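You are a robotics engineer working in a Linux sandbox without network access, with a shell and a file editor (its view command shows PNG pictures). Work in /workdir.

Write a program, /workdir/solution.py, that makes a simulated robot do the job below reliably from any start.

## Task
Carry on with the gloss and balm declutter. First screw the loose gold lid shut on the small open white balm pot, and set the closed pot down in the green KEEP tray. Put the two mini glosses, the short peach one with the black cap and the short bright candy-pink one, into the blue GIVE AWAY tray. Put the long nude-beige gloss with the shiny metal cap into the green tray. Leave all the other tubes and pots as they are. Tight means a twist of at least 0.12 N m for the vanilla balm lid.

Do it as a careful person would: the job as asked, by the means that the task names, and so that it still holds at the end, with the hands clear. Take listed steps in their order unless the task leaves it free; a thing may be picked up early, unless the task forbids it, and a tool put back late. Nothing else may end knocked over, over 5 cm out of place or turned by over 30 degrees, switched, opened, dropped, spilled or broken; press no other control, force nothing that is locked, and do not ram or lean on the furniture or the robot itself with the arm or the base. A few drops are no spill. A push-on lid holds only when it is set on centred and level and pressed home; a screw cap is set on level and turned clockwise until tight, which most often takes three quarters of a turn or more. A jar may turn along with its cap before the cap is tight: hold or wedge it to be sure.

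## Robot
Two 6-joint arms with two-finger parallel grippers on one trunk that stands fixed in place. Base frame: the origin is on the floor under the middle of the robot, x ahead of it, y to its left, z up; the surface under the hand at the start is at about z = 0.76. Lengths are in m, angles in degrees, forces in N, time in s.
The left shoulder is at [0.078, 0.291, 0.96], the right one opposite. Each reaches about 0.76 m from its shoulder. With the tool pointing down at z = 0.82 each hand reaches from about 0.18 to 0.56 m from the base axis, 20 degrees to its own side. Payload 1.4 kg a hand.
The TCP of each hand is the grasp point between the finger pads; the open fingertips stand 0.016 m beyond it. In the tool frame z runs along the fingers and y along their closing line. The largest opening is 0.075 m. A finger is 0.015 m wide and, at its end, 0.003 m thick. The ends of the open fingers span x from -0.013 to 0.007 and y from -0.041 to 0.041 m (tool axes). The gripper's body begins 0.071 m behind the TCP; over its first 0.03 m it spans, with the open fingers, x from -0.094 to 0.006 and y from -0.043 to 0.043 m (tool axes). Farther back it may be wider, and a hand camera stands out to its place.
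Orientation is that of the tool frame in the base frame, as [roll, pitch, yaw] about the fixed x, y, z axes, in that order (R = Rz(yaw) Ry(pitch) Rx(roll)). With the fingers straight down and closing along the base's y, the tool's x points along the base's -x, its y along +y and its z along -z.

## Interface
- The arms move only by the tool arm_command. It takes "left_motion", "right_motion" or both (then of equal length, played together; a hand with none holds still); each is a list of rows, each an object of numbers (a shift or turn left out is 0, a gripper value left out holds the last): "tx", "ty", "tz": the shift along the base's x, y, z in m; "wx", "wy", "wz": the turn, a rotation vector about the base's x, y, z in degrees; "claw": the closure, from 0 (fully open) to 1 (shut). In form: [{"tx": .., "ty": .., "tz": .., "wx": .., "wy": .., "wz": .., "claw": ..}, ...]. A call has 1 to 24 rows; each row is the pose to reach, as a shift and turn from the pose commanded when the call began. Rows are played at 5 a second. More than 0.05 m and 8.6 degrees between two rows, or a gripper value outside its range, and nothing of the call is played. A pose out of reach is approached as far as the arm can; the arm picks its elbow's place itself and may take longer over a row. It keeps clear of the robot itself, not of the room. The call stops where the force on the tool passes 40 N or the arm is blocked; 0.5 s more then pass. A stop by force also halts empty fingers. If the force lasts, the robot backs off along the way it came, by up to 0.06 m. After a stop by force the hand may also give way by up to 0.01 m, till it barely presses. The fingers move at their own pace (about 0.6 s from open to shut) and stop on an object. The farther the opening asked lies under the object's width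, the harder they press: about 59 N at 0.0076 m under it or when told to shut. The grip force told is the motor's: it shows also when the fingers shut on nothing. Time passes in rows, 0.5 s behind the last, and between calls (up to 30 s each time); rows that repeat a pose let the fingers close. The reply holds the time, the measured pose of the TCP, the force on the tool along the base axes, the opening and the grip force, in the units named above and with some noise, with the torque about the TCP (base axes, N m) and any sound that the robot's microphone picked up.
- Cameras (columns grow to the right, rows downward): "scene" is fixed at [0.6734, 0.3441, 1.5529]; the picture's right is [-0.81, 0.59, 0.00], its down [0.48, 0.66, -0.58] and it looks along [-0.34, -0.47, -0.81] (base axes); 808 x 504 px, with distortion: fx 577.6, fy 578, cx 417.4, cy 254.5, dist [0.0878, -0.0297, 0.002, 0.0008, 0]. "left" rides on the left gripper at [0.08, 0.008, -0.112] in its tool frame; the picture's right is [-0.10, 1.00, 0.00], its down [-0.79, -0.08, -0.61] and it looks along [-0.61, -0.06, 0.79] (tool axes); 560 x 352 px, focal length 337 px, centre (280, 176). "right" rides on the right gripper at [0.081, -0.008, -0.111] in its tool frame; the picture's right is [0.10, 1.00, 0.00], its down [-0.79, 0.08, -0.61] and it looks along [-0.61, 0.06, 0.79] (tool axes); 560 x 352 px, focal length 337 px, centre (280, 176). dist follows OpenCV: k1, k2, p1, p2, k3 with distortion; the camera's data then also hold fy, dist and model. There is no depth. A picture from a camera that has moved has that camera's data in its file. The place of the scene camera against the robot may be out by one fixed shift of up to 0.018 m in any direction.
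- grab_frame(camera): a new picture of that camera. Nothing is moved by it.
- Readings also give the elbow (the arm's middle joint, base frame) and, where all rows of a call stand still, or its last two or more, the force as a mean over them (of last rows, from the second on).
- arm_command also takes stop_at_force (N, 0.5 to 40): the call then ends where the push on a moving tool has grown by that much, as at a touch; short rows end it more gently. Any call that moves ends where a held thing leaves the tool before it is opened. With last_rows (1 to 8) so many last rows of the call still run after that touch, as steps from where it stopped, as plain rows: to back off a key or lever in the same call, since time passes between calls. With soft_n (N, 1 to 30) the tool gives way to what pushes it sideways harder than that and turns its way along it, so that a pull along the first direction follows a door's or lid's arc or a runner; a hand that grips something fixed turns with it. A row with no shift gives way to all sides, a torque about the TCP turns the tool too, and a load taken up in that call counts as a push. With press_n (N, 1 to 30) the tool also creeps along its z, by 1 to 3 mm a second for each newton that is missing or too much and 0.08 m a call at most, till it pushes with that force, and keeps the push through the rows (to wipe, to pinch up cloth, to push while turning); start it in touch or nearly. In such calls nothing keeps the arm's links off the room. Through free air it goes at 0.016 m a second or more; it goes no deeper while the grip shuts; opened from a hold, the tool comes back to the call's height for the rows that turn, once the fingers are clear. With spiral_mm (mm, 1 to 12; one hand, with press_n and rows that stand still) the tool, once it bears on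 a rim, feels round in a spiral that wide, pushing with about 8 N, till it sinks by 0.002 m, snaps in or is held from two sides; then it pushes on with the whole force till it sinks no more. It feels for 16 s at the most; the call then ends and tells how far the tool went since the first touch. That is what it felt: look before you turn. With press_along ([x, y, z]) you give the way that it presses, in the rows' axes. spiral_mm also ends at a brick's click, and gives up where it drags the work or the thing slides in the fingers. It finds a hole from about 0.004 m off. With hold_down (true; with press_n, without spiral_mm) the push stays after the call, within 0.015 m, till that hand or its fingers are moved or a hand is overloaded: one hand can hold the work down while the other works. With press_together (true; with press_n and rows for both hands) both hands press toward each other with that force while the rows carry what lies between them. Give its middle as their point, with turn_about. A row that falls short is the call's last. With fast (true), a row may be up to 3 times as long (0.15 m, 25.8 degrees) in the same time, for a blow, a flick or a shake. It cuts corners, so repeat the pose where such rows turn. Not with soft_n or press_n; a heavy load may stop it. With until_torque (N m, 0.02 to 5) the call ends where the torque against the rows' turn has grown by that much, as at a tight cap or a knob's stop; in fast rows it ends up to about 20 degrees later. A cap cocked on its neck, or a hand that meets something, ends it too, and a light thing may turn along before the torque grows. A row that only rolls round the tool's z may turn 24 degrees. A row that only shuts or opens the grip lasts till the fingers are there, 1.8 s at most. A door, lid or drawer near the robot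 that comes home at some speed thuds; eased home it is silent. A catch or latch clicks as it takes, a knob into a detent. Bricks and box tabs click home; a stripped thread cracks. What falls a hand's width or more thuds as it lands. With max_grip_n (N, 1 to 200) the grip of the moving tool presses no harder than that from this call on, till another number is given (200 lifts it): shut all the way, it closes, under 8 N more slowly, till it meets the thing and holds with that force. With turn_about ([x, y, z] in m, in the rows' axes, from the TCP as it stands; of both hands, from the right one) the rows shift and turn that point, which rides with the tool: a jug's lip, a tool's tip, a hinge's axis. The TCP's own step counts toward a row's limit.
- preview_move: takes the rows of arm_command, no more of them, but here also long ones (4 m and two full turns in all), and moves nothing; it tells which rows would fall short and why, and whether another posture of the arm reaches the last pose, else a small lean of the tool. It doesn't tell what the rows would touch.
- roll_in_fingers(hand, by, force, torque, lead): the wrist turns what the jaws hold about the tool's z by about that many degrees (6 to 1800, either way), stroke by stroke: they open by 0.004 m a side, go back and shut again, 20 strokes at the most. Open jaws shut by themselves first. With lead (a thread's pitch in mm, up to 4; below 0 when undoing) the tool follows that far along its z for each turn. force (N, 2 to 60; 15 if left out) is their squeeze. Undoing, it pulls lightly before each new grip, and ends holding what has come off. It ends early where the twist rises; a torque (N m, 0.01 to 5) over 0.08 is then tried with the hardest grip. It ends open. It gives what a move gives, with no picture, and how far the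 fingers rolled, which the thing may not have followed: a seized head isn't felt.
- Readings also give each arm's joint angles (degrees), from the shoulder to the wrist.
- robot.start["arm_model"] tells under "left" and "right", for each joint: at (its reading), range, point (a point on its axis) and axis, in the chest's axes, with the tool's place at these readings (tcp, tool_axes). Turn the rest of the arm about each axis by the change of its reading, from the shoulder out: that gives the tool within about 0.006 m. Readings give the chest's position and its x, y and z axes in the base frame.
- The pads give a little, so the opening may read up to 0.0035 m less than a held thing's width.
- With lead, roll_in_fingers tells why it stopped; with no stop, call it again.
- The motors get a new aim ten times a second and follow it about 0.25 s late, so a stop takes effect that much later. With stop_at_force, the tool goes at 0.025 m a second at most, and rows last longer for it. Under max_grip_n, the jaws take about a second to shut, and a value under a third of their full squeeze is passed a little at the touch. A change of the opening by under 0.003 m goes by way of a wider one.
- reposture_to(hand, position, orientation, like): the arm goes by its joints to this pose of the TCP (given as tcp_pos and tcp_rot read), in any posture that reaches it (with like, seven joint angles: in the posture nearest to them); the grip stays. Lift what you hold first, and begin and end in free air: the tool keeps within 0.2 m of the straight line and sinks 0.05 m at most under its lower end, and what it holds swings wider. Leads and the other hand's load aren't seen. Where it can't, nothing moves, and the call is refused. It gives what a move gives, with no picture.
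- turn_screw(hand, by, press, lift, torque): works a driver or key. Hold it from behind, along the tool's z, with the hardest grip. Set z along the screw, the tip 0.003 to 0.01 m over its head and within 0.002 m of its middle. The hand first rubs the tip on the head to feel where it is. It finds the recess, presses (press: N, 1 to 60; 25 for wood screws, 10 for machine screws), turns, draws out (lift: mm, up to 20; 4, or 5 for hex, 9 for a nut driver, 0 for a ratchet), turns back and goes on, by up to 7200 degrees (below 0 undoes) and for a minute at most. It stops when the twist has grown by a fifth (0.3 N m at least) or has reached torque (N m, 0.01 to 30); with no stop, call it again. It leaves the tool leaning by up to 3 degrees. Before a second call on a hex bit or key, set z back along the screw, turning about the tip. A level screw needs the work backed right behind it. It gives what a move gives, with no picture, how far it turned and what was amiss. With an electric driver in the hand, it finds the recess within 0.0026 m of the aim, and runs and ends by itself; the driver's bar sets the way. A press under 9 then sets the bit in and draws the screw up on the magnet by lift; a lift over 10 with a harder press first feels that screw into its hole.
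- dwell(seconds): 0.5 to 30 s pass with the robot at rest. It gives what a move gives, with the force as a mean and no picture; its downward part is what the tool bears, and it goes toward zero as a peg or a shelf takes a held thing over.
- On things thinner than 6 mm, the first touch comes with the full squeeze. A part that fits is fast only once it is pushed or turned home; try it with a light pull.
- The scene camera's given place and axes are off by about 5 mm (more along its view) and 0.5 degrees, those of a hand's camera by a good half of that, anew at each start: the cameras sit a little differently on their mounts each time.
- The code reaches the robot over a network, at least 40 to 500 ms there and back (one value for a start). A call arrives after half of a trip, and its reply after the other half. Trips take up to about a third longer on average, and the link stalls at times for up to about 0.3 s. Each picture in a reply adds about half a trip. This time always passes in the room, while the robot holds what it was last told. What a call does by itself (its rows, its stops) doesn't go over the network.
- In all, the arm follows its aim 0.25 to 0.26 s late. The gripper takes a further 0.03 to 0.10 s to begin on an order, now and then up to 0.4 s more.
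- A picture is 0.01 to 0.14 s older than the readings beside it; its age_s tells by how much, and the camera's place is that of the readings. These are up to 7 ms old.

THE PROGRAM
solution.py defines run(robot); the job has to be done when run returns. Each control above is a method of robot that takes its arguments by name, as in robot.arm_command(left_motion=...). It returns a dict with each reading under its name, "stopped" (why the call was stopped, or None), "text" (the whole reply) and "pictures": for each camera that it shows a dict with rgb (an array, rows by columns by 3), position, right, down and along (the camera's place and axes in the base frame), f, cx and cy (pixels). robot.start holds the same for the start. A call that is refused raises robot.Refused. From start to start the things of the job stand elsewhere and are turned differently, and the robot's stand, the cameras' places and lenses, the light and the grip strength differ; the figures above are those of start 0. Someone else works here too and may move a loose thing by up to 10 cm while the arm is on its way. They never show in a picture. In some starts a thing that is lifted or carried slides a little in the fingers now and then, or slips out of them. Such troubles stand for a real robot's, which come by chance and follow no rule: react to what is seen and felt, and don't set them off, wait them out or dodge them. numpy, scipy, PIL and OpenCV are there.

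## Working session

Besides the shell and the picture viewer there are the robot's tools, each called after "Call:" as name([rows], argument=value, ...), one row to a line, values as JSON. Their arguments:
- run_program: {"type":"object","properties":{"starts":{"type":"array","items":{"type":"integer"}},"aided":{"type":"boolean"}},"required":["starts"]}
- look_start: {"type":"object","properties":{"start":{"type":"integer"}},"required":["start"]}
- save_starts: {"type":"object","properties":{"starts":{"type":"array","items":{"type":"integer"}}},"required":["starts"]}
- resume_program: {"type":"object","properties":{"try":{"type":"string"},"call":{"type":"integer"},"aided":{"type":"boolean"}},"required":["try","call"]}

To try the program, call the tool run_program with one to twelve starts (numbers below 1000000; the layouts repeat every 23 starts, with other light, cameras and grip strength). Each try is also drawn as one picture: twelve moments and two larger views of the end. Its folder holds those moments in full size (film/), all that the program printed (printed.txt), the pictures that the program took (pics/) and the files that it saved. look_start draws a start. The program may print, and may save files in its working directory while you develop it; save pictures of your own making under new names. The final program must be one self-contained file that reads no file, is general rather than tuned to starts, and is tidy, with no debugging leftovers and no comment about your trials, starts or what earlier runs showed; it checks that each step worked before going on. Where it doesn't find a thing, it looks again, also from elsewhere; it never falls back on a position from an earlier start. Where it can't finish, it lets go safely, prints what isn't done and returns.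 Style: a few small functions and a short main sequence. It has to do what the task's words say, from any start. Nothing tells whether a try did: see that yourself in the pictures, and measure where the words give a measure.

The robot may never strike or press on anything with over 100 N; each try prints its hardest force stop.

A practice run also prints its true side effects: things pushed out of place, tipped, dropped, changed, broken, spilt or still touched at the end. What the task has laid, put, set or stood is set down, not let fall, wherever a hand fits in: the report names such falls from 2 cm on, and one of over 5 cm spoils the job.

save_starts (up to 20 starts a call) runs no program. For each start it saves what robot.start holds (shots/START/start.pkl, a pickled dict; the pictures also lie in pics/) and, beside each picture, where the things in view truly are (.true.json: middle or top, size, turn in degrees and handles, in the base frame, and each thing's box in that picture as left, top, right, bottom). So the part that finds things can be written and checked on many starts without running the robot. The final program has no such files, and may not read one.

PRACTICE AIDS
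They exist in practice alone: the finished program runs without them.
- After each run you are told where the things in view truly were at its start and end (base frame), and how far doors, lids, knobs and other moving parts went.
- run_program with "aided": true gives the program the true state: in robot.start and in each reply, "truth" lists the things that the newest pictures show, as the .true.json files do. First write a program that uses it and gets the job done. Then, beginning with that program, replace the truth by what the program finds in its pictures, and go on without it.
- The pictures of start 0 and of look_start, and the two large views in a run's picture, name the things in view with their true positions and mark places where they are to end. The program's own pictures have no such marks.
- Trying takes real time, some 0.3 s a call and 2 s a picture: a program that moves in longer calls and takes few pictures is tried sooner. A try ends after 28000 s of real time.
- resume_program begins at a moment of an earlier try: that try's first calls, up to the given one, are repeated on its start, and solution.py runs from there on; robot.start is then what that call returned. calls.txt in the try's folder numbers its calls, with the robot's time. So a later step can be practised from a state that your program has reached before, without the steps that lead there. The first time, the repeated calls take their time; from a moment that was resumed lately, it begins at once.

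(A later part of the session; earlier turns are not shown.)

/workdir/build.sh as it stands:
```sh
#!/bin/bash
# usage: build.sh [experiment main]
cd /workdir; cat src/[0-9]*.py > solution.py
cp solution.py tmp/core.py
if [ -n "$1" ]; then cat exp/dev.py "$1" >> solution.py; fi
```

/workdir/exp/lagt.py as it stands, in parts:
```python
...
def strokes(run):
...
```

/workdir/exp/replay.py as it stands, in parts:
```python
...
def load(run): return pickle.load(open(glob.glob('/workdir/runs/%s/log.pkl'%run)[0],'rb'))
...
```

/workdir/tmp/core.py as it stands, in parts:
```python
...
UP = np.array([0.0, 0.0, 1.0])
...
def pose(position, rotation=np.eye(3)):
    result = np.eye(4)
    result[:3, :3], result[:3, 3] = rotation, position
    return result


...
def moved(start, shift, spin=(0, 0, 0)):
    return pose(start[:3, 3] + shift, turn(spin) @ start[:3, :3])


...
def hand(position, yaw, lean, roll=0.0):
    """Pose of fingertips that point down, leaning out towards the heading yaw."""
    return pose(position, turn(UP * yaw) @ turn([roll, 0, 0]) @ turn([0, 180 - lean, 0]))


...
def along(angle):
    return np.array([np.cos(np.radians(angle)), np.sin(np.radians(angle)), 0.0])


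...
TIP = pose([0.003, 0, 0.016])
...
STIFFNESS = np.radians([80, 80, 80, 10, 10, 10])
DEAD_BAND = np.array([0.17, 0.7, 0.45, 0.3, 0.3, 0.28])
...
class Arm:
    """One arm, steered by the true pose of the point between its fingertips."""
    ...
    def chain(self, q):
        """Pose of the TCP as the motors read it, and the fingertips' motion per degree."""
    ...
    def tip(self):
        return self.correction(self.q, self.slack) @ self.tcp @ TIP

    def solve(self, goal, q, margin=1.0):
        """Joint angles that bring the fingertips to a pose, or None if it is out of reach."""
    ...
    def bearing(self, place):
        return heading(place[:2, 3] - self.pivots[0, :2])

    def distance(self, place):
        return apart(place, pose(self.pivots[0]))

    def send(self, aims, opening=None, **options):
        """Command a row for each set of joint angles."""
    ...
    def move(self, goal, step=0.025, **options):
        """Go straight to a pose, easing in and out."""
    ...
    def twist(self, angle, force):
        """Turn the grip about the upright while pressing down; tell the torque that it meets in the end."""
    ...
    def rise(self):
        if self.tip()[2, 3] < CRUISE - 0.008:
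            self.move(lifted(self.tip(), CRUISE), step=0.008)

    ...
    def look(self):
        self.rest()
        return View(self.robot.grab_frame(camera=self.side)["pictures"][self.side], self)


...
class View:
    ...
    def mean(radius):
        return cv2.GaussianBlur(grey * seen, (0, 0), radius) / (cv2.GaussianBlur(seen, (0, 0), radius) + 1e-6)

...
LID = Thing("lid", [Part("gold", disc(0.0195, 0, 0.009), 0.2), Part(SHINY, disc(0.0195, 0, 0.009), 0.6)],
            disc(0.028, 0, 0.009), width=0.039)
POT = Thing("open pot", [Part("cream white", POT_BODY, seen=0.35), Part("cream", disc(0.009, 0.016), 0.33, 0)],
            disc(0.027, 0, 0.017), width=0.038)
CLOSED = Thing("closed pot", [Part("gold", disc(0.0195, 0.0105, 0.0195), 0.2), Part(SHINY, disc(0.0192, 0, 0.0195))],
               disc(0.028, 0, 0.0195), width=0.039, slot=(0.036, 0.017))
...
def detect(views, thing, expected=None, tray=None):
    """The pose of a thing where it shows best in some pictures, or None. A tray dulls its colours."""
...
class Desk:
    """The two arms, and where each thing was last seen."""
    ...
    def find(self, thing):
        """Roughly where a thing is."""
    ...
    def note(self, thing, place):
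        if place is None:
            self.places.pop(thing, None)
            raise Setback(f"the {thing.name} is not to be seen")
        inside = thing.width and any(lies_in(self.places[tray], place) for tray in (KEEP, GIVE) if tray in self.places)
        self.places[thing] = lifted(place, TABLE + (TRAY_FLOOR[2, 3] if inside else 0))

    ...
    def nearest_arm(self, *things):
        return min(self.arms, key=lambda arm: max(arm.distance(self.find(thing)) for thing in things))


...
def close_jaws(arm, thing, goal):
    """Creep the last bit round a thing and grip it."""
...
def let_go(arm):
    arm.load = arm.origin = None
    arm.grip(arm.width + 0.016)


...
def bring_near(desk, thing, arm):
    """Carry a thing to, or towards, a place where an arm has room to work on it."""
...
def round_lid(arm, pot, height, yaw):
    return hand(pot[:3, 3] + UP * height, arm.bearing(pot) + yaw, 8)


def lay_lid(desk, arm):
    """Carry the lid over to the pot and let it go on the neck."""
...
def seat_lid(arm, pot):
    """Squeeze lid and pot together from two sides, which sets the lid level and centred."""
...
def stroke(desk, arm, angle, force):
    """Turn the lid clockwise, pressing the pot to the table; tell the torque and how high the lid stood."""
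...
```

```bash
cd /workdir && for f in exp/e1.py exp/e2.py exp/e3.py exp/e4.py; do echo "== $f"; cat $f | cut -c1-200 | head -40; done; cd exp; python3 lagt.py 030_start13 030_start5 030_start16 | cut -c1-110
```

```text
== exp/e1.py
def lid_height(v,pot):
    gold,body=[np.cumsum(v.score(c),axis=1) for c in ('gold','gold white cream pearl')]
    hard=np.cumsum(2*v.share('gold')-v.clear,axis=1)
    f=lambda x:-sum(covered(s,v.project(c+[x[0]/1000,x[1]/1000,0]+pot[:3,3])) for s,c in ((hard,disc(0.0195,x[2]/1000,x[2]/1000+0.009)),(body,disc(0.0192,0,x[2]/1000+0.009))))
    return minimize(f,[0,0,12],method='Nelder-Mead',options=dict(initial_simplex=np.array([0,0,12])+2*(np.eye(4,3)-0.3),xatol=0.05,fatol=1e9)).x[2]
def tell(arm,tag,pot=None):
    v=arm.look(); T=ROBOT.truth; l=T['vanilla balm lid']; p=T['vanilla balm pot']
    ROBOT.mark('lid',what=tag)
    return '%s d(%d,%d) f%d t%d|'%(tag,*np.round(1000*(np.array(l['centre'])-p['centre'])[:2]),1000*(l['foot_top_z'][0]-TABLE)+0.5,l['tilt']),v
@logged
def run(robot):
    desk=Desk(robot); rng=np.random.default_rng(int(1e4*robot.start['left_tcp_pos'][0]))
    arm=desk.nearest_arm(LID,POT)
    desk.inspect(arm,POT); view=desk.inspect(arm,LID)
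    effort,lean=screwing_lean(arm,desk.places[POT])
    effort,grip=plan(arm,LID,desk.places[LID],desk.places[POT],view)
    print(arm.side,'lean',grip[1],lean,'dist %.2f'%arm.distance(desk.places[POT]))
    pick(desk,arm,LID,grip)
    aim=lambda h: (lambda place: grip_pose(LID,moved(place,UP*h),*best_grip(arm,LID,place,[grip[1]])[1]))
    desk.watch(arm,POT,aim(0.042),0.004); pot=desk.places[POT]
    off=rng.uniform(2,5.5); a=rng.uniform(0,360); shift=along(a)*off/1000
    above=moved(aim(0.021)(pot),shift); arm.move(above,step=0.004); arm.settle(above)
    arm.move(moved(aim(0.015)(pot),shift),step=0.003)
    s,_=tell(arm,'held'); out='off %.1f@%d '%(off,a)+s
    arm.load=None; arm.grip(AJAR); s,v=tell(arm,'free'); out+=s
    yaw=arm.bearing(pot); lean=screwing_lean(arm,pot)[1]
    arm.rise(); arm.travel(grip_pose(LID,moved(pot,UP*0.02),yaw-45,lean,0))
    for y in (-45,45):
        g=grip_pose(LID,moved(pot,UP*0.002),yaw+y,lean,0); arm.move(g,step=0.004); arm.settle(g,0.002,0.0015); arm.grip(0); w=arm.width; arm.grip(AJAR)
        s,v=tell(arm,'sq%.1f'%(w*1000)); out+=s
    print(out); out=''; n=0
    for k in range(8):
        g=grip_pose(LID,moved(pot,UP*0.011),yaw+45,lean,0); arm.move(g,step=0.004)
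        s,v=tell(arm,''); p=detect([v],CLOSED,pot); T=ROBOT.truth
        out+='\n %s h%.1f rel %d pot %d (%d,%d) '%(s,lid_height(v,pot),(T['vanilla balm pot']['yaw']-T['vanilla balm lid']['yaw'])%360,T['vanilla balm pot']['yaw'],*(1000*np.array(T['vanilla balm pot'
        if n==2: break
        if p is None: out+='NOTSEEN '
        else: pot=p
        g=grip_pose(LID,moved(pot,UP*0.011),yaw+45,lean,0); arm.settle(g,0.001); arm.grip(0)
        lag=arm.twist(-90,PRESS); out+='lag %.2f'%lag; arm.grip(AJAR)
== exp/e2.py
import re
@logged
def run(robot):
    desk=Desk(robot); arm=desk.take(desk.arms[1])
    for dist,lean,yaw in ((0.40,0,0),(0.47,0,45),(0.47,20,0),(0.53,20,45),(0.53,20,-45),(0.53,16,0),(0.40,30,0),(0.40,20,80)):
        place=lifted(pose(arm.pivots[0]+dist*along(-8)),TABLE); g=hand(place[:3,3],-8+yaw,lean)
        arm.travel(moved(g,UP*0.03),opening=0.0); arm.move(moved(g,-UP*0.02),step=0.005)
        press=-np.degrees(arm.chain(arm.q)[1][2])/STIFFNESS; rest=arm.aim; q0=arm.q; out='none'
        try:
            for f in range(12,40,2):
                F=arm.reply['right_force']; q=arm.q; last=arm.aim
                aim=rest+press*f
                arm.send([last+(aim-last)*s for s in (0.25,0.5,0.75,1,1,1)])
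        except Setback as e: out=str(e)[15:45]
        off=gap(arm.chain(aim)[0],arm.chain(q)[0])
        print(dist,lean,yaw,'f',f,F,'lag',aim-q,'off %.0f mm %.1f deg'%(1000*np.linalg.norm(off[:3]),np.linalg.norm(off[3:])),out)
        arm.relax(); arm.rise()
== exp/e3.py
def rel():
    T=ROBOT.truth; return (T['vanilla balm pot']['yaw']-T['vanilla balm lid']['yaw'])%360
@logged
def run(robot):
    desk=Desk(robot)
    arm=desk.nearest_arm(LID,POT)
    desk.inspect(arm,POT)
    lay_lid(desk,arm); pot=desk.places[CLOSED]
    print(arm.side,'lean',screwing_lean(arm,pot)[1],'dist %.2f'%arm.distance(pot))
    seat_lid(arm,pot); out=''
    for ang,f in [(-90,32),(-90,8),(-90,20),(-60,32),(-60,8),(-45,12),(-45,16),(-45,20),(-45,24),(-45,32),(-45,32),(45,12),(45,16),(45,20),(45,24),(45,32),(0,0)]:
        arm.move(round_lid(arm,pot,0.011,-ang/2),step=0.004); v=arm.look(); p=detect([v],CLOSED,pot)
        pot=pot if p is None else p
        out+=' -> rel %d h%.1f%s\n'%(rel(),1000*lid_height(v,pot),'!' if p is None else '')
        if not f: break
        arm.settle(round_lid(arm,pot,0.011,-ang/2),0.001); arm.grip(0)
        try: t=arm.twist(ang,f); r=[x for x in ROBOT.log if x[0]=='arm_command'][-2][2]; out+='%d F%d(%.0f) T%.3f(%.2f)'%(ang,f,r[arm.side+'_force'][2],t,r[arm.side+'_torque'][2])
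        except Setback as e: out+=str(e)[:50]
        arm.grip(AJAR)
    print(out); arm.rise()
== exp/e4.py
def near(self,goal):
    miss = gap(goal, self.tip()); return np.linalg.norm(miss[:2]) < 0.0007 and abs(miss[2]) < 0.001
def confirm(self,goal):
    if near(self,goal): self.read(self.robot.dwell(seconds=0.5))
    return near(self,goal)
def settleG(self, goal, gain=1, pre=0.55, shares=(0.3,0.7,1,1), reg=(10, 20, 8, 2.5, 2.5, 2.5)):
    weights = 1 / np.array([0.0002, 0.0002, 0.0005, 0.7, 0.7, 0.7])
    for k in range(14):
        if confirm(self,goal): return k
        miss = gap(goal, self.tip())
        jacobian = self.chain(self.q)[1]
        system = np.vstack([jacobian * weights[:, None], np.diag(reg)])
        step = gain*np.linalg.lstsq(system, np.r_[miss * weights, np.zeros(6)], rcond=None)[0]
        step *= np.linalg.norm(jacobian[:3] * step, axis=0) > 0.0002*gain
        step += np.sign(step) * np.maximum(0, pre * DEAD_BAND - np.sign(step) * (self.aim - self.q))
        self.send([self.aim + step * share for share in shares])
    return 14
def settleF(self, goal, amp, rep=1):
    aim=self.solve(goal)
    for k in range(14):
        if confirm(self,goal): return k
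        if k: aim=aim+0.8*(self.solve(goal)-self.q)
        n=12//rep
        self.send([aim+(-1)**i*amp*(1-i/n)*DEAD_BAND for i in range(n) for _ in range(rep)]+[aim])
    return 14
@logged
def run(robot):
    desk=Desk(robot); rng=np.random.default_rng(1)
    V={'G':settleG,'H':lambda a,g:settleG(a,g,0.7,0.45,(1,1,1,1,1)),'F2':lambda a,g:settleF(a,g,1.8),'F3':lambda a,g:settleF(a,g,3.2),'F2r':lambda a,g:settleF(a,g,2,2)}
    for arm in desk.arms:
        desk.take(arm); R={k:[] for k in V}; E=[]
        for i in range(6):
            dist,lean=[(0.49,16),(0.53,24),(0.57,36)][i%3]; b=-arm.sign*35
            for k,v in V.items():
                p=pose(arm.pivots[0]+dist*along(b)); p[2,3]=TABLE+0.06
                g=hand(p[:3,3],b+(20 if i<3 else -5),lean)
                try:
                    arm.move(moved(g,UP*0.01+rng.normal(0,0.003,3)),step=0.01); arm.move(g,step=0.004)
                    n=v(arm,g); arm.read(robot.dwell(seconds=1.5)); m=gap(g,arm.tip())
                    R[k].append((n,1000*np.linalg.norm(m[:2]),1000*abs(m[2])))
030_start13
F [ 2.  -0.6 21.8] T [0.12 0.21 0.08] lag [-0.18  4.9   3.86  1.27  1.5   0.07] dq6 84 | back lag6 -0.15 Tz -0
F [ 1.   0.  21.1] T [0.01 0.23 0.07] lag [-0.02  5.06  3.53  1.7   1.56  0.28] dq6 84 | back lag6 -0.49 Tz -0
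F [ 1.1  0.7 21. ] T [0.12 0.29 0.04] lag [-0.14  4.96  3.76  1.3   1.58 -0.15] dq6 84 | back lag6 -0.41 Tz -0
F [ 1.5 -0.3 20.8] T [0.02 0.26 0.12] lag [-0.21  4.89  3.6   1.31  1.78  0.68] dq6 83 | back lag6 0.01 Tz -0.
F [ 1.6  0.8 24.3] T [0.02 0.09 0.13] lag [-0.47  5.96  3.58  0.33  1.85  0.86] dq6 27 | back lag6 -0.41 Tz -0
F [-0.7  1.3 27.4] T [0.04 0.11 0.17] lag [-0.53  6.24  4.22 -0.12  1.85  0.95] dq6 26 | back lag6 -0.22 Tz -0
F [ 0.7  2.  28.4] T [-0.04  0.05  0.13] lag [-0.45  6.52  4.37 -0.15  1.83  0.82] dq6 26 | back lag6 -0.41 Tz
F [ 1.3  0.8 30.5] T [0.03 0.07 0.16] lag [-0.72  6.66  4.58  0.02  1.74  0.82] dq6 26 | back lag6 -0.35 Tz -0
F [ 1.   0.9 32.3] T [0.07 0.12 0.2 ] lag [-0.5   7.1   4.83 -0.24  2.05  1.03] dq6 26 | back lag6 -0.22 Tz -0
F [ 3.1  1.7 34.5] T [0.01 0.27 0.19] lag [-0.69  7.46  5.42 -0.28  2.23  1.14] dq6 26 | back lag6 -0.51 Tz -0
F [-0.3  1.5 35.7] T [-0.02  0.14  0.18] lag [-0.55  7.18  5.28 -0.36  2.33  1.07] dq6 26 | back lag6 -0.07 Tz
F [-1.4 -0.7  6.1] T [0.02 0.08 0.  ] lag [-2.69  7.9   5.72  0.85  6.29 26.26] dq6 1 | back
030_start5
F [ 1.5  0.6 21. ] T [-0.06  0.19  0.1 ] lag [-0.1   4.92  3.75  1.04  1.9   0.35] dq6 84 | back lag6 -0.61 Tz
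F [ 1.  -0.7 21.1] T [-0.02  0.24  0.15] lag [-0.07  5.01  3.74  1.06  1.93  0.25] dq6 84 | back lag6 -0.17 Tz
F [ 2.1  2.7 19.9] T [-0.08  0.15  0.11] lag [-0.11  5.01  3.39  1.2   1.93  0.34] dq6 84 | back lag6 -0.11 Tz
F [ 1.5  1.4 20.9] T [-0.04  0.2   0.16] lag [-0.16  4.9   3.3   1.33  2.2   0.78] dq6 83 | back lag6 -0.19 Tz
F [ 0.   0.9 24.9] T [-0.06  0.04  0.17] lag [-0.29  5.67  3.63 -0.28  1.98  1.03] dq6 27 | back lag6 -0.26 Tz
F [ 0.4  2.5 27.3] T [-0.05  0.07  0.18] lag [-0.33  6.34  4.12 -0.12  2.    1.03] dq6 27 | back lag6 -0.18 Tz
F [-0.6  1.4 28.8] T [0.   0.09 0.19] lag [-0.41  6.54  4.19  0.22  2.    1.31] dq6 26 | back lag6 -0.35 Tz -0
F [ 1.4  2.6 32.4] T [-0.02  0.07  0.19] lag [-0.63  7.17  4.48 -0.63  2.13  1.05] dq6 26 | back lag6 -0.25 Tz
F [ 0.5  2.3 34.6] T [-0.06  0.09  0.15] lag [-0.75  7.24  4.99 -0.61  2.53  3.89] dq6 23 | back lag6 -0.53 Tz
F [-0.1  2.7 35.8] T [-0.08  0.06  0.13] lag [-1.16  7.39  5.63 -0.42  3.79  8.89] dq6 18 | back lag6 -0.25 Tz
F [ 0.6  2.5 36.7] T [-0.02  0.13  0.14] lag [-1.6   7.47  5.39 -0.25  3.79 11.96] dq6 15 | back lag6 -0.36 Tz
F [-0.2 -0.4  6. ] T [0.04 0.03 0.  ] lag [-2.43  8.13  5.88 -1.02  5.19 22.44] dq6 5 | back
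030_start16
F [ 2.1 -0.8 21.7] T [ 0.03 -0.05 -0.05] lag [-0.11  4.76  3.31 -1.68 -1.09 -0.55] dq6 -84 | back lag6 0.16 Tz
F [ 3.  -2.1 20. ] T [ 0.06 -0.04  0.07] lag [ 0.22  4.66  3.35 -1.8  -1.76 -0.75] dq6 -84 | back lag6 0.46 Tz
F [-1.6 -0.2 22. ] T [ 0.13 -0.09  0.08] lag [ 0.11  4.85  3.1  -1.41 -1.42 -0.71] dq6 -84 | back lag6 0.27 Tz
F [-0.8 -0.9 21.5] T [ 0.12 -0.18  0.15] lag [ 0.2   4.96  3.07 -1.27 -1.47 -1.22] dq6 -83 | back lag6 0.18 Tz
F [ 0.1  0.1 25.7] T [-0.07 -0.16  0.16] lag [ 0.2   5.79  3.34 -2.64 -0.66 -1.36] dq6 -27 | back lag6 0.66 Tz
F [-0.1  0.1 27.1] T [ 0.09 -0.13  0.14] lag [ 0.39  6.42  3.7  -3.29 -0.7  -1.36] dq6 -27 | back lag6 0.19 Tz
F [-0.7  0.8 29.7] T [-0.05 -0.2   0.16] lag [ 0.21  6.71  4.15 -3.92 -0.91 -1.79] dq6 -26 | back lag6 0.30 Tz
F [-0.7  1.1 32.3] T [ 0.01 -0.17  0.18] lag [ 0.29  7.31  4.49 -3.78 -0.69 -1.63] dq6 -26 | back lag6 0.19 Tz
F [ 2.1 -1.2 34.2] T [ 0.   -0.06  0.21] lag [ 0.2   7.83  4.75 -3.82 -0.91 -1.82] dq6 -26 | back lag6 0.33 Tz
F [-0.6  0.1 36.5] T [-0.04 -0.21  0.2 ] lag [ 0.2   8.35  5.03 -4.36 -1.04 -1.96] dq6 -26 | back lag6 0.34 Tz
F [-0.4  1.  37.6] T [ 0.01 -0.22  0.19] lag [ 0.34  8.42  4.89 -3.82 -0.62 -1.77] dq6 -26 | back lag6 0.56 Tz
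F [0.1 0.6 4. ] T [ 0.03 -0.07  0.05] lag [  2.02   8.55   5.89  -5.92  -3.71 -23.55] dq6 -4 | back
```

```bash
cd /workdir && cat > exp/e7.py <<'E'
def rel(arm):
    arm.look(); T=ROBOT.truth; return (T['vanilla balm pot']['yaw']-T['vanilla balm lid']['yaw'])%360
def push(arm,f,rows=8):
    aim=arm.q+np.degrees(arm.chain(arm.q)[1][:3]).T@f/STIFFNESS
    arm.send([arm.aim+(aim-arm.aim)*min(1,s/(rows-3)) for s in range(1,rows+1)])
def regrip(desk,arm,yaw):
    arm.move(round_lid(arm, desk.places[CLOSED], 0.0155, yaw), step=0.004)
    desk.note(CLOSED, detect([arm.look()], CLOSED, desk.places[CLOSED]))
    close_jaws(arm, LID, round_lid(arm, desk.places[CLOSED], 0.0155, yaw))
@logged
def run(robot):
    desk=Desk(robot); desk.find(POT); arm=desk.nearest_arm(LID)
    while True:
        bring_near(desk,POT,arm)
        if arm.distance(desk.places[POT])<0.4: break
    lay_lid(desk,arm); out='%s %.2f'%(arm.side,arm.distance(desk.places[CLOSED]))
    seat_lid(arm,desk.places[CLOSED]); r0=rel(arm); out+=' seated r%d'%r0
    for ang,f in [(90,22)]*4:
        stroke(desk,arm,ang,f)
    out+=' r%d'%((rel(arm)-r0+180)%360-180); print(out)
    for sgn in (1,-1):
        regrip(desk,arm,0); d=along(arm.bearing(arm.tip())+90*sgn); push(arm,-UP*20); push(arm,-UP*20); p0=arm.tip(); out=''
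        for fl in np.arange(2,18,1.0):
            push(arm,-UP*20+d*fl); x=(arm.tip()-p0)[:3,3]@d*1000; F=np.array(arm.reply[arm.side+'_force'])
            out+=' %.0f(%.1f/%.1f):%.1f'%(fl,-F@d,F[2],x)
            if x>14: break
        print(out); push(arm,-UP*0); desk.note(CLOSED,pose(arm.tip()[:3,3])); let_go(arm)
    print('r%d'%((rel(arm)-r0+180)%360-180)); arm.rise()
E
./build.sh exp/e7.py
```

```text
(no output)
```

Call:
run_program(starts=[13], aided=true)

```text
start 13: the program ran to its end; ended at 525 s after 242 calls; force stops 0; side effects: none; picture: runs/031_start13/film.png
truly, at the start (base frame, m): vanilla balm pot middle [0.478, 0.041, 0.768], turned -144.0 degrees; keep tray top [0.331, -0.088, 0.764], turned 104.0 degrees; peach mini lip gloss middle [0.59, 0.163, 0.767], turned -39.0 degrees; give away tray middle [0.352, 0.268, 0.774], turned -90.0 degrees; pink mini lip gloss middle [0.601, 0.154, 0.766], turned -39.0 degrees; nude lip gloss middle [0.529, -0.165, 0.767], turned -174.0 degrees; keep tray middle [0.331, -0.088, 0.774], turned 104.0 degrees; vanilla balm lid middle [0.52, -0.04, 0.764], turned -90.0 degrees; nude lip gloss wand middle [0.531, -0.184, 0.767], turned -174.0 degrees; peach mini lip gloss wand middle [0.6, 0.175, 0.767], turned -39.0 degrees; dusty rose lip gloss middle [0.619, 0.153, 0.767], turned -40.0 degrees; pink mini lip gloss wand middle [0.609, 0.163, 0.766], turned -39.0 degrees; plum lip gloss middle [0.627, 0.139, 0.767], turned -40.0 degrees; pearl lip oil middle [0.636, 0.108, 0.769], turned -40.0 degrees; slim lilac lip gloss middle [0.641, 0.136, 0.765], turned -41.0 degrees; dusty rose lip gloss wand middle [0.63, 0.166, 0.767], turned -40.0 degrees
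truly, at the end (base frame, m): vanilla balm pot middle [0.432, -0.26, 0.768], turned -177.0 degrees; keep tray top [0.331, -0.088, 0.764], turned 104.0 degrees; peach mini lip gloss middle [0.59, 0.163, 0.767], turned -39.0 degrees; give away tray middle [0.352, 0.268, 0.774], turned -90.0 degrees; pink mini lip gloss middle [0.601, 0.154, 0.766], turned -39.0 degrees; nude lip gloss middle [0.529, -0.165, 0.767], turned -174.0 degrees; keep tray middle [0.331, -0.088, 0.774], turned 104.0 degrees; vanilla balm lid middle [0.432, -0.26, 0.775], turned 149.0 degrees; nude lip gloss wand middle [0.531, -0.184, 0.767], turned -174.0 degrees; clear lip gloss wand middle [0.603, -0.171, 0.767], turned 176.0 degrees; coral lip gloss middle [0.617, -0.182, 0.767], turned -4.0 degrees; clear lip gloss middle [0.604, -0.152, 0.767], turned 176.0 degrees; coral lip gloss wand middle [0.619, -0.163, 0.767], turned -4.0 degrees; makeup brush middle [0.56, -0.44, 0.776], turned -10.0 degrees; orchid shimmer lip gloss middle [0.675, -0.171, 0.771], turned -14.0 degrees; orchid shimmer lip gloss wand middle [0.679, -0.157, 0.771], turned -14.0 degrees
right 0.37 seated r51 r-17
 2(-0.1/18.3):1.0 3(2.7/19.2):2.2 4(1.5/19.9):3.1 5(3.6/19.1):4.6 6(5.2/18.4):6.8 7(5.3/19.6):8.7 8(4.5/19.0):16.5
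 2(0.7/19.3):1.7 3(3.1/19.0):2.3 4(3.2/19.7):3.6 5(4.4/20.2):5.9 6(5.3/19.1):8.2 7(5.4/19.1):11.9 8(4.6/12.8):29.9
r-17
```

```bash
cd /workdir/exp && python3 - <<'E'
from lagt import *
H=strokes('030_start5')
log=load('030_start5'); print(log[0][2]['arm_model']['right']['range'])
for i,h in enumerate(H):
    if h['n']==23 and h['w']<0.04 and H[i-1]['n']==6 and H[i-1]['F'][2]>4:
        print('q',H[i-1]['q'],h['q'],'aim',h['q']+h['lag'],[l for l in h['text'].split('\n') if 'reach' in l or 'stop' in l], [l for l in h['text'].split('\n') if 'right_tcp_pos' in l or 'right_elbow' in l])
E
```

```text
[[-148.0, 173.0], [-88.0, 118.0], [0.0, 0.0], [2.0, 175.0], [-88.0, 88.0], [2.0, 178.0], [-118.0, 118.0]]
q [ 41.8  29.1 113.4  29.2  83.5 -38.1] [ 36.5  28.6 114.7  28.1  94.8  45.7] aim [ 36.4   33.52 118.45  29.14  96.7   46.05] [] ['right_tcp_pos: [0.328, -0.0794, 0.7868]', 'right_elbow: [0.1781, -0.214, 1.1891]']
q [ 42.1  28.3 114.7  28.3  83.4 -38.6] [ 36.9  28.1 115.3  27.8  95.   45.4] aim [ 36.83  33.11 119.04  28.86  96.93  45.65] [] ['right_tcp_pos: [0.3259, -0.0795, 0.7877]', 'right_elbow: [0.1761, -0.2146, 1.1936]']
q [ 42.3  27.5 115.8  27.8  83.6 -38.6] [ 37.1  27.5 116.3  27.6  95.1  45.3] aim [ 36.99  32.51 119.69  28.8   97.03  45.64] [] ['right_tcp_pos: [0.3217, -0.0814, 0.7874]', 'right_elbow: [0.171, -0.2147, 1.195]']
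q [ 42.3  26.9 116.8  27.3  83.6 -38.2] [ 37.   26.8 117.6  27.   94.9  45.1] aim [ 36.84  31.7  120.9   28.33  97.1   45.88] [] ['right_tcp_pos: [0.3186, -0.0845, 0.7869]', 'right_elbow: [0.1725, -0.2163, 1.1954]']
q [ 40.8  27.5 116.2  26.   87.3  -9.7] [ 38.9  27.7 116.4  26.6  90.9  17. ] aim [ 38.61  33.37 120.03  26.32  92.88  18.03] [] ['right_tcp_pos: [0.312, -0.0837, 0.7862]', 'right_elbow: [0.1706, -0.2123, 1.1952]']
q [ 41.3  27.  117.5  25.3  86.9 -10.4] [ 39.4  27.  117.8  25.5  90.8  16.2] aim [ 39.07  33.34 121.92  25.38  92.8   17.23] [] ['right_tcp_pos: [0.3075, -0.0835, 0.7855]', 'right_elbow: [0.1676, -0.208, 1.1958]']
q [ 41.6  25.5 119.9  24.1  87.1 -10. ] [ 39.8  25.9 120.3  24.4  91.2  16.3] aim [ 39.39  32.44 124.49  24.62  93.2   17.61] [] ['right_tcp_pos: [0.2998, -0.0885, 0.7831]', 'right_elbow: [0.1603, -0.213, 1.2004]']
q [ 41.9  25.5 120.9  24.1  87.2 -10.2] [ 40.   25.5 121.2  24.3  91.   16.1] aim [ 39.37  32.67 125.68  23.67  93.13  17.15] [] ['right_tcp_pos: [0.295, -0.091, 0.7822]', 'right_elbow: [0.1617, -0.2149, 1.1981]']
q [ 42.1  24.8 121.8  23.8  87.2  -9.9] [ 40.3  25.1 121.8  24.1  90.8  13.5] aim [ 39.55  32.34 126.79  23.49  93.33  17.39] ["right hand out of reach, approached as far as the arm can: row 23 (row 23: the arm would meet the robot's body; short by 0.001 m and 3.0 degrees)"] ['right_tcp_pos: [0.2919, -0.0928, 0.7821]', 'right_elbow: [0.1616, -0.2161, 1.1989]']
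q [ 41.9  24.1 123.1  23.1  86.7 -10.8] [ 40.5  24.4 123.   23.1  89.4   7.5] aim [ 39.34  31.79 128.63  22.68  93.19  16.39] ["right hand out of reach, approached as far as the arm can: row 19 (row 19: the arm would meet the robot's body; short by 0.001 m and 4.0 degrees)"] ['right_tcp_pos: [0.2893, -0.0944, 0.7821]', 'right_elbow: [0.159, -0.2174, 1.2033]']
q [ 42.3  23.5 124.1  22.7  86.9  -9.9] [ 41.3  23.6 124.2  22.6  89.6   5.3] aim [ 39.7   31.07 129.59  22.35  93.39  17.26] ["right hand out of reach, approached as far as the arm can: row 16 (row 16: the arm would meet the robot's body; short by 0.001 m and 3.0 degrees)"] ['right_tcp_pos: [0.2846, -0.0956, 0.7822]', 'right_elbow: [0.1552, -0.2181, 1.1997]']
q [ 42.4  23.1 124.8  22.6  86.7 -10.2] [ 42.2  22.  124.2  23.   87.9  -5.5] aim [ 39.77  30.13 130.08  21.98  93.09  16.94] ['stopped in row 7 (right hand): the torque grew by the amount asked; the commanded pose is now the measured one'] ['right_tcp_pos: [0.2859, -0.0925, 0.7902]', 'right_elbow: [0.1497, -0.2195, 1.2053]']
```

```bash
cd /workdir/exp && python3 - <<'E'
from lagt import *
import os
for run in sorted(os.listdir('../runs')):
    if run[:3] not in ('027','028','029','030'): continue
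    H=strokes(run); o=[]
    for i,h in enumerate(H):
        if h['n']==23 and h['w']<0.04 and H[i-1]['n']==6 and H[i-1]['F'][2]>4 and abs(h['dq'][5])>25:
            J=h['J'].copy(); J[:3]=np.degrees(J[:3]); tau=STIFFNESS*(h['lag']-np.sign(h['dq'])*(abs(h['dq'])>1)*DEAD_BAND*[1,0,0,0,1,1])
            w=np.linalg.solve(J.T,tau); o.append('%d:%.2f(%.2f)'%(h['F'][2],-w[5],h['T'][2]))
    print(run,*o)
E
```

```text
027_start13 21:0.09(0.08) 20:0.12(0.14) 20:0.08(0.09) 21:0.20(0.11) 33:0.27(0.21) 33:0.26(0.24)
027_start16 21:-0.02(-0.06) 21:0.05(0.04) 21:0.09(0.07) 22:0.16(0.10) 34:0.25(0.16) 34:0.22(0.20)
028_start1 21:0.02(0.03) 22:0.02(0.09) 22:0.02(0.03) 22:0.15(0.14) 34:0.20(0.18) 34:0.24(0.18)
028_start18 22:0.03(0.02) 20:0.08(0.05) 21:0.04(0.04) 21:0.16(0.18) 35:0.25(0.16) 34:0.22(0.19)
028_start21 21:0.07(0.09) 20:0.07(0.05) 21:0.10(0.09) 21:0.16(0.14) 32:0.24(0.22) 32:0.22(0.29)
028_start5 21:0.09(0.07) 21:0.09(0.12) 21:0.07(0.14) 20:0.20(0.19) 33:0.29(0.20) 33:0.22(0.23)
028_start6 21:0.09(0.06) 23:0.03(0.05) 22:0.05(-0.03) 22:0.11(0.10) 35:0.21(0.18) 34:0.20(0.17)
028_start7 20:0.11(0.06) 20:0.10(0.10) 22:0.09(0.13) 22:0.17(0.24) 32:0.29(0.22) 34:0.29(0.26)
029_start10 21:0.07(0.09) 22:0.04(0.05) 22:0.02(0.04) 22:0.11(0.04) 9:0.14(0.08) 13:0.12(0.10) 18:0.19(0.10) 22:0.19(0.18) 24:0.18(0.16) 27:0.18(0.18) 28:0.23(0.24) 32:0.24(0.23) 36:0.26(0.17) 36:-0.18(-0.13)
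029_start13 21:0.08(0.08) 20:0.08(0.13) 19:0.03(0.09) 21:0.03(0.15) 9:0.06(0.09) 12:0.17(0.05) 16:0.08(0.09) 20:0.12(0.12) 22:0.11(0.17) 25:0.16(0.17) 28:0.22(0.11) 30:0.21(0.13) 34:0.22(0.13) 33:-0.17(-0.16)
030_start13 21:0.07(0.08) 21:0.07(0.07) 21:0.02(0.04) 20:0.16(0.12) 24:0.16(0.13) 27:0.21(0.17) 28:0.17(0.13) 30:0.19(0.16) 32:0.22(0.20) 34:0.27(0.19) 35:0.26(0.18)
030_start16 21:0.00(-0.05) 20:0.09(0.07) 22:0.05(0.08) 21:0.15(0.15) 25:0.16(0.16) 27:0.18(0.14) 29:0.23(0.16) 32:0.21(0.18) 34:0.24(0.21) 36:0.26(0.20) 37:0.23(0.19)
030_start5 21:0.11(0.10) 21:0.08(0.15) 19:0.07(0.11) 20:0.15(0.16) 24:0.18(0.17) 27:0.19(0.18) 28:0.23(0.19) 32:0.20(0.19)
```

```bash
cd /workdir/exp && python3 - <<'E'
from lagt import *
import os
for run in ['028_start1','028_start5','028_start6','028_start18','029_start10','029_start13','030_start16']:
    log=load(run)
    class R: start=log[0][2]
    arms={s:Arm(R,s) for s in ('left','right')}
    H=strokes(run); L=[];T=[]
    for h in H:
        if abs(h['lag']).max()>10: break
        a=arms[h['side']]; tcp,J=a.chain(h['q']); J=J.copy(); J[:3]=np.degrees(J[:3])
        lever=(tcp@TIP)[:3,3]-tcp[:3,3]
        w=-np.r_[h['F'],h['T']-np.cross(lever,h['F'])]
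        L.append(h['lag']); T.append(J.T@w)
    L=np.array(L);T=np.array(T)
    print(run,len(L),'k',[round(np.degrees(np.polyfit(L[:,j],T[:,j],1)[0]),1) for j in range(6)],'k_inv',[round(np.degrees(1/np.polyfit(T[:,j],L[:,j],1)[0]),1) for j in range(6)],'res',[round(np.std(T[:,j]-np.polyval(np.polyfit(L[:,j],T[:,j],1),L[:,j])),3) for j in range(6)])
    big=abs(L[:,5])>0.8; print('    big lag6',(L[big,5]).round(2)[:12],T[big,5].round(2)[:12])
E
```

```text
028_start1 225 k [np.float64(42.0), np.float64(72.0), np.float64(79.4), np.float64(17.5), np.float64(8.6), np.float64(8.2)] k_inv [np.float64(164.9), np.float64(89.2), np.float64(123.9), np.float64(317.2), np.float64(33.3), np.float64(36.2)] res [np.float64(0.245), np.float64(0.86), np.float64(0.925), np.float64(0.761), np.float64(0.123), np.float64(0.084)]
    big lag6 [1.33 1.87 2.01] [0.13 0.24 0.26]
028_start5 206 k [np.float64(26.3), np.float64(70.5), np.float64(76.8), np.float64(16.6), np.float64(11.1), np.float64(3.7)] k_inv [np.float64(228.9), np.float64(86.0), np.float64(120.5), np.float64(925.1), np.float64(30.6), np.float64(87.1)] res [np.float64(0.24), np.float64(0.93), np.float64(1.073), np.float64(0.913), np.float64(0.115), np.float64(0.094)]
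    big lag6 [0.8  1.33 0.91] [0.09 0.1  0.07]
028_start6 260 k [np.float64(38.5), np.float64(69.5), np.float64(76.1), np.float64(11.0), np.float64(8.8), np.float64(6.0)] k_inv [np.float64(149.8), np.float64(87.3), np.float64(136.1), np.float64(417.1), np.float64(49.5), np.float64(59.4)] res [np.float64(0.248), np.float64(0.902), np.float64(1.004), np.float64(0.835), np.float64(0.126), np.float64(0.094)]
    big lag6 [-0.99 -0.82 -1.19 -1.51 -1.46] [-0.07  0.02 -0.09 -0.21 -0.19]
028_start18 218 k [np.float64(47.5), np.float64(68.9), np.float64(85.0), np.float64(-0.7), np.float64(9.3), np.float64(5.7)] k_inv [np.float64(134.5), np.float64(93.3), np.float64(136.5), np.float64(-8697.8), np.float64(41.2), np.float64(64.1)] res [np.float64(0.231), np.float64(1.055), np.float64(1.062), np.float64(0.972), np.float64(0.13), np.float64(0.1)]
    big lag6 [1.28 1.68 1.67] [0.17 0.13 0.15]
029_start10 194 k [np.float64(45.8), np.float64(74.6), np.float64(78.8), np.float64(8.3), np.float64(11.8), np.float64(5.4)] k_inv [np.float64(148.9), np.float64(81.2), np.float64(106.6), np.float64(181.4), np.float64(28.5), np.float64(28.0)] res [np.float64(0.206), np.float64(0.863), np.float64(0.995), np.float64(0.775), np.float64(0.11), np.float64(0.087)]
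    big lag6 [0.97 0.85 0.95 1.2  1.02 1.49 1.55 1.46 1.44 1.81 1.73 1.8 ] [0.06 0.13 0.02 0.09 0.05 0.13 0.21 0.17 0.19 0.23 0.22 0.16]
029_start13 221 k [np.float64(30.5), np.float64(72.4), np.float64(76.7), np.float64(11.6), np.float64(11.1), np.float64(3.9)] k_inv [np.float64(329.1), np.float64(85.6), np.float64(108.4), np.float64(634.8), np.float64(25.5), np.float64(193.8)] res [np.float64(0.281), np.float64(1.052), np.float64(1.14), np.float64(0.968), np.float64(0.109), np.float64(0.141)]
    big lag6 [ 0.83  1.05  0.96  0.99  1.02 -1.49] [-0.03  0.08 -0.03  0.04  0.01 -0.13]
030_start16 166 k [np.float64(33.0), np.float64(75.7), np.float64(82.3), np.float64(3.1), np.float64(8.3), np.float64(5.4)] k_inv [np.float64(189.3), np.float64(82.8), np.float64(102.5), np.float64(788.6), np.float64(24.3), np.float64(20.9)] res [np.float64(0.197), np.float64(0.903), np.float64(0.953), np.float64(0.824), np.float64(0.105), np.float64(0.069)]
    big lag6 [-1.22 -1.36 -1.36 -1.79 -1.63 -1.82 -1.96 -1.77] [-0.19 -0.16 -0.14 -0.16 -0.16 -0.21 -0.22 -0.17]
```

```bash
cd /workdir && cat > exp/e8.py <<'E'
def rel(arm):
    arm.look(); T=ROBOT.truth; return (T['vanilla balm pot']['yaw']-T['vanilla balm lid']['yaw'])%360
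def st(desk,arm,yaw,lean,angle,force):
    g=lambda: hand(desk.places[CLOSED][:3,3]+UP*0.0155,arm.bearing(desk.places[CLOSED])+yaw,lean)
    arm.move(g(), step=0.004)
    desk.note(CLOSED, detect([arm.look()], CLOSED, desk.places[CLOSED]))
    close_jaws(arm, LID, g()); arm.twist(-angle,force)
    R=[x[2] for x in ROBOT.log if x[0]=='arm_command']; r=R[-2]; dq=np.subtract(r[arm.side+'_joint angles'],R[-3][arm.side+'_joint angles'])
    desk.note(CLOSED,pose(arm.tip()[:3,3])); let_go(arm)
    return 'F%.0f T%.2f dq%.1f,%.1f'%(r[arm.side+'_force'][2],r[arm.side+'_torque'][2],dq[1],dq[3])
@logged
def run(robot):
    desk=Desk(robot); desk.find(POT); arm=desk.nearest_arm(LID)
    while True:
        bring_near(desk,POT,arm)
        if arm.distance(desk.places[POT])<0.4: break
    lay_lid(desk,arm); out='%s %.2f'%(arm.side,arm.distance(desk.places[CLOSED]))
    seat_lid(arm,desk.places[CLOSED]); r0=rel(arm); R=lambda:(rel(arm)-r0+180)%360-180
    for ang,f in [(90,22)]*3+[(55,22)]: stroke(desk,arm,ang,f)
    print(out,R())
    for yaw,lean in [(22,8),(-45,8),(-45,0),(90,0),(22,8),(-45,8),(-45,0),(-45,-6)]:
        try:
            s=st(desk,arm,yaw,lean,45,22); a=R(); st(desk,arm,0,8,-22,32); print(yaw,lean,s,'r',a,'undone',R(),'d%.3f'%arm.distance(desk.places[CLOSED]))
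        except Setback as e: print(yaw,lean,str(e)[:60]); let_go(arm)
    arm.rise()
E
./build.sh exp/e8.py
```

```text
(no output)
```

Call:
run_program(starts=[13,16], aided=true)

```text
start 13: the program ran to its end; ended at 895 s after 413 calls; force stops 0; side effects: none; picture: runs/032_start13/film.png
truly, at the start (base frame, m): vanilla balm pot middle [0.478, 0.041, 0.768], turned -144.0 degrees; keep tray top [0.331, -0.088, 0.764], turned 104.0 degrees; peach mini lip gloss middle [0.59, 0.163, 0.767], turned -39.0 degrees; give away tray middle [0.352, 0.268, 0.774], turned -90.0 degrees; pink mini lip gloss middle [0.601, 0.154, 0.766], turned -39.0 degrees; nude lip gloss middle [0.529, -0.165, 0.767], turned -174.0 degrees; keep tray middle [0.331, -0.088, 0.774], turned 104.0 degrees; vanilla balm lid middle [0.52, -0.04, 0.764], turned -90.0 degrees; nude lip gloss wand middle [0.531, -0.184, 0.767], turned -174.0 degrees; peach mini lip gloss wand middle [0.6, 0.175, 0.767], turned -39.0 degrees; dusty rose lip gloss middle [0.619, 0.153, 0.767], turned -40.0 degrees; pink mini lip gloss wand middle [0.609, 0.163, 0.766], turned -39.0 degrees; plum lip gloss middle [0.627, 0.139, 0.767], turned -40.0 degrees; pearl lip oil middle [0.636, 0.108, 0.769], turned -40.0 degrees; slim lilac lip gloss middle [0.641, 0.136, 0.765], turned -41.0 degrees; dusty rose lip gloss wand middle [0.63, 0.166, 0.767], turned -40.0 degrees
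truly, at the end (base frame, m): vanilla balm pot middle [0.389, -0.22, 0.768], turned 35.0 degrees; keep tray top [0.331, -0.088, 0.764], turned 104.0 degrees; peach mini lip gloss middle [0.59, 0.163, 0.767], turned -39.0 degrees; give away tray middle [0.352, 0.268, 0.774], turned -90.0 degrees; pink mini lip gloss middle [0.601, 0.154, 0.766], turned -39.0 degrees; nude lip gloss middle [0.529, -0.165, 0.767], turned -174.0 degrees; keep tray middle [0.331, -0.088, 0.774], turned 104.0 degrees; vanilla balm lid middle [0.389, -0.22, 0.775], turned 20.0 degrees; nude lip gloss wand middle [0.531, -0.184, 0.767], turned -174.0 degrees; clear lip gloss wand middle [0.603, -0.171, 0.767], turned 176.0 degrees; clear lip gloss middle [0.604, -0.152, 0.767], turned 176.0 degrees; coral lip gloss middle [0.617, -0.182, 0.767], turned -4.0 degrees; coral lip gloss wand middle [0.619, -0.163, 0.767], turned -4.0 degrees; orchid shimmer lip gloss middle [0.675, -0.171, 0.771], turned -14.0 degrees; slim cherry lipstick middle [0.62, -0.046, 0.766], turned -22.0 degrees; makeup brush middle [0.56, -0.44, 0.776], turned -10.0 degrees
right 0.37 -48.0
22 8 F22 T0.15 dq0.1,0.2 r -16.0 undone -31.0 d0.356
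-45 8 F21 T0.18 dq-1.2,2.5 r -15.0 undone -28.0 d0.352
-45 0 F22 T0.15 dq-5.1,9.5 r -15.0 undone -28.0 d0.348
90 0 F20 T0.08 dq5.1,-8.5 r -15.0 undone -30.0 d0.343
22 8 F21 T0.13 dq-0.2,0.6 r -15.0 undone -29.0 d0.332
-45 8 F21 T0.21 dq-1.1,2.2 r -15.0 undone -29.0 d0.329
-45 0 F22 T0.15 dq-5.1,9.0 r -15.0 undone -29.0 d0.323
-45 -6 F22 T0.15 dq-7.6,13.6 r -14.0 undone -25.0 d0.317

start 16: the program ran to its end; ended at 759 s after 395 calls; force stops 0; side effects: none; picture: runs/032_start16/film.png
truly, at the start (base frame, m): vanilla balm pot middle [0.567, 0.13, 0.768], turned 69.0 degrees; keep tray top [0.317, -0.056, 0.764], turned 119.0 degrees; peach mini lip gloss middle [0.59, 0.213, 0.767], turned -39.0 degrees; give away tray middle [0.386, 0.332, 0.774], turned 48.0 degrees; pink mini lip gloss middle [0.601, 0.204, 0.766], turned -39.0 degrees; nude lip gloss middle [0.529, -0.115, 0.767], turned -174.0 degrees; keep tray middle [0.317, -0.056, 0.774], turned 119.0 degrees; vanilla balm lid middle [0.52, 0.01, 0.764], turned -90.0 degrees; nude lip gloss wand middle [0.531, -0.134, 0.767], turned -174.0 degrees; peach mini lip gloss wand middle [0.6, 0.225, 0.767], turned -39.0 degrees; dusty rose lip gloss middle [0.619, 0.203, 0.767], turned -40.0 degrees; pink mini lip gloss wand middle [0.609, 0.213, 0.766], turned -39.0 degrees; plum lip gloss middle [0.627, 0.189, 0.767], turned -40.0 degrees; pearl lip oil middle [0.636, 0.158, 0.769], turned -40.0 degrees; clear lip gloss middle [0.604, -0.102, 0.767], turned 176.0 degrees; slim lilac lip gloss middle [0.641, 0.186, 0.765], turned -41.0 degrees
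truly, at the end (base frame, m): vanilla balm pot middle [0.409, 0.157, 0.768], turned -108.0 degrees; keep tray top [0.317, -0.056, 0.764], turned 119.0 degrees; peach mini lip gloss middle [0.59, 0.213, 0.767], turned -39.0 degrees; give away tray middle [0.386, 0.332, 0.774], turned 48.0 degrees; pink mini lip gloss middle [0.601, 0.204, 0.766], turned -39.0 degrees; nude lip gloss middle [0.529, -0.115, 0.767], turned -174.0 degrees; keep tray middle [0.317, -0.056, 0.774], turned 119.0 degrees; vanilla balm lid middle [0.409, 0.157, 0.775], turned 128.0 degrees; peach mini lip gloss wand middle [0.6, 0.225, 0.767], turned -39.0 degrees; dusty rose lip gloss middle [0.619, 0.203, 0.767], turned -40.0 degrees; pink mini lip gloss wand middle [0.609, 0.213, 0.766], turned -39.0 degrees; plum lip gloss middle [0.627, 0.189, 0.767], turned -40.0 degrees; pearl lip oil middle [0.636, 0.158, 0.769], turned -40.0 degrees; slim lilac lip gloss middle [0.641, 0.186, 0.765], turned -41.0 degrees; dusty rose lip gloss wand middle [0.63, 0.216, 0.767], turned -40.0 degrees; plum lip gloss wand middle [0.638, 0.201, 0.767], turned -40.0 degrees
left 0.37 -46.0
22 8 F21 T0.14 dq0.1,-0.2 r -14.0 undone -28.0 d0.369
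-45 8 F21 T0.12 dq-1.4,2.5 r -13.0 undone -26.0 d0.371
-45 0 F23 T0.15 dq-5.6,10.1 r -13.0 undone -25.0 d0.374
90 0 F21 T0.14 dq5.3,-9.3 r -14.0 undone -28.0 d0.374
22 8 F21 T0.14 dq-0.3,0.6 r -14.0 undone -25.0 d0.373
-45 8 F22 T0.12 dq-1.2,2.1 r -13.0 undone -25.0 d0.373
-45 0 F22 T0.12 dq-5.6,10.1 r -14.0 undone -26.0 d0.376
-45 -6 F22 T0.08 dq-8.8,16.1 r -13.0 undone -24.0 d0.378
```

```bash
cd /workdir && cat > exp/e9.py <<'E'
def rel(arm):
    arm.look(); T=ROBOT.truth; return (T['vanilla balm pot']['yaw']-T['vanilla balm lid']['yaw'])%360
def regrip(desk,arm,yaw):
    arm.move(round_lid(arm, desk.places[CLOSED], 0.0155, yaw), step=0.004)
    desk.note(CLOSED, detect([arm.look()], CLOSED, desk.places[CLOSED]))
    close_jaws(arm, LID, round_lid(arm, desk.places[CLOSED], 0.0155, yaw))
def lagof(arm,q,f): return np.degrees(arm.chain(q)[1][:3]).T@f/STIFFNESS
def drag(arm,sgn,F):
    d=along(arm.bearing(arm.tip())+90*sgn); f=-UP*F+d*0.24*F; sh=[0.2,0.4,0.6,0.8,1,1]
    arm.send([arm.aim+(arm.q+lagof(arm,arm.q,-UP*F)-arm.aim)*s for s in sh])
    start,path=arm.tip(),[arm.q]
    for s in np.linspace(0,0.025,22)[1:]: path.append(arm.solve(moved(start,d*s),path[-1],margin=0.5))
    arm.send([q+lagof(arm,q,-UP*F+d*0.24*F*min(1,(i+1)/6)) for i,q in enumerate(path[1:])])
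    R=np.array(arm.reply[arm.side+'_force']); x=(arm.tip()-start)[:3,3]@d
    arm.send([arm.aim+(arm.q-arm.aim)*s for s in sh]); return -R@d,R[2],1000*x
@logged
def run(robot):
    desk=Desk(robot); desk.find(POT); arm=desk.nearest_arm(LID)
    while True:
        bring_near(desk,POT,arm)
        if arm.distance(desk.places[POT])<0.4: break
    lay_lid(desk,arm); seat_lid(arm,desk.places[CLOSED]); r0=rel(arm); R=lambda:(rel(arm)-r0+180)%360-180
    for ang,f in [(90,22)]*4+[(40,37)]*3: stroke(desk,arm,ang,f); print(R(),end=' ')
    def done(): desk.note(CLOSED,pose(arm.tip()[:3,3])); let_go(arm)
    for F in (3,15,28):
        T=[]
        for k in range(6):
            regrip(desk,arm,15); a=arm.twist(-30,F); fa=[x for x in ROBOT.log if x[0]=='arm_command'][-2][2][arm.side+'_force'][2]; b=arm.twist(30,F); T.append((a,b,fa)); done()
        print('\ntwist F',F,np.round(np.mean(T,0),3).tolist(),'r',R(),end='')
    for F in (3,15,28):
        T=[]
        for k in range(4):
            regrip(desk,arm,0); T.append((drag(arm,1,F),drag(arm,-1,F))); done()
        print('\ndrag F',F,np.round(np.mean(T,0),2).tolist(),end='')
    arm.rise()
E
./build.sh exp/e9.py
```

```text
(no output)
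```

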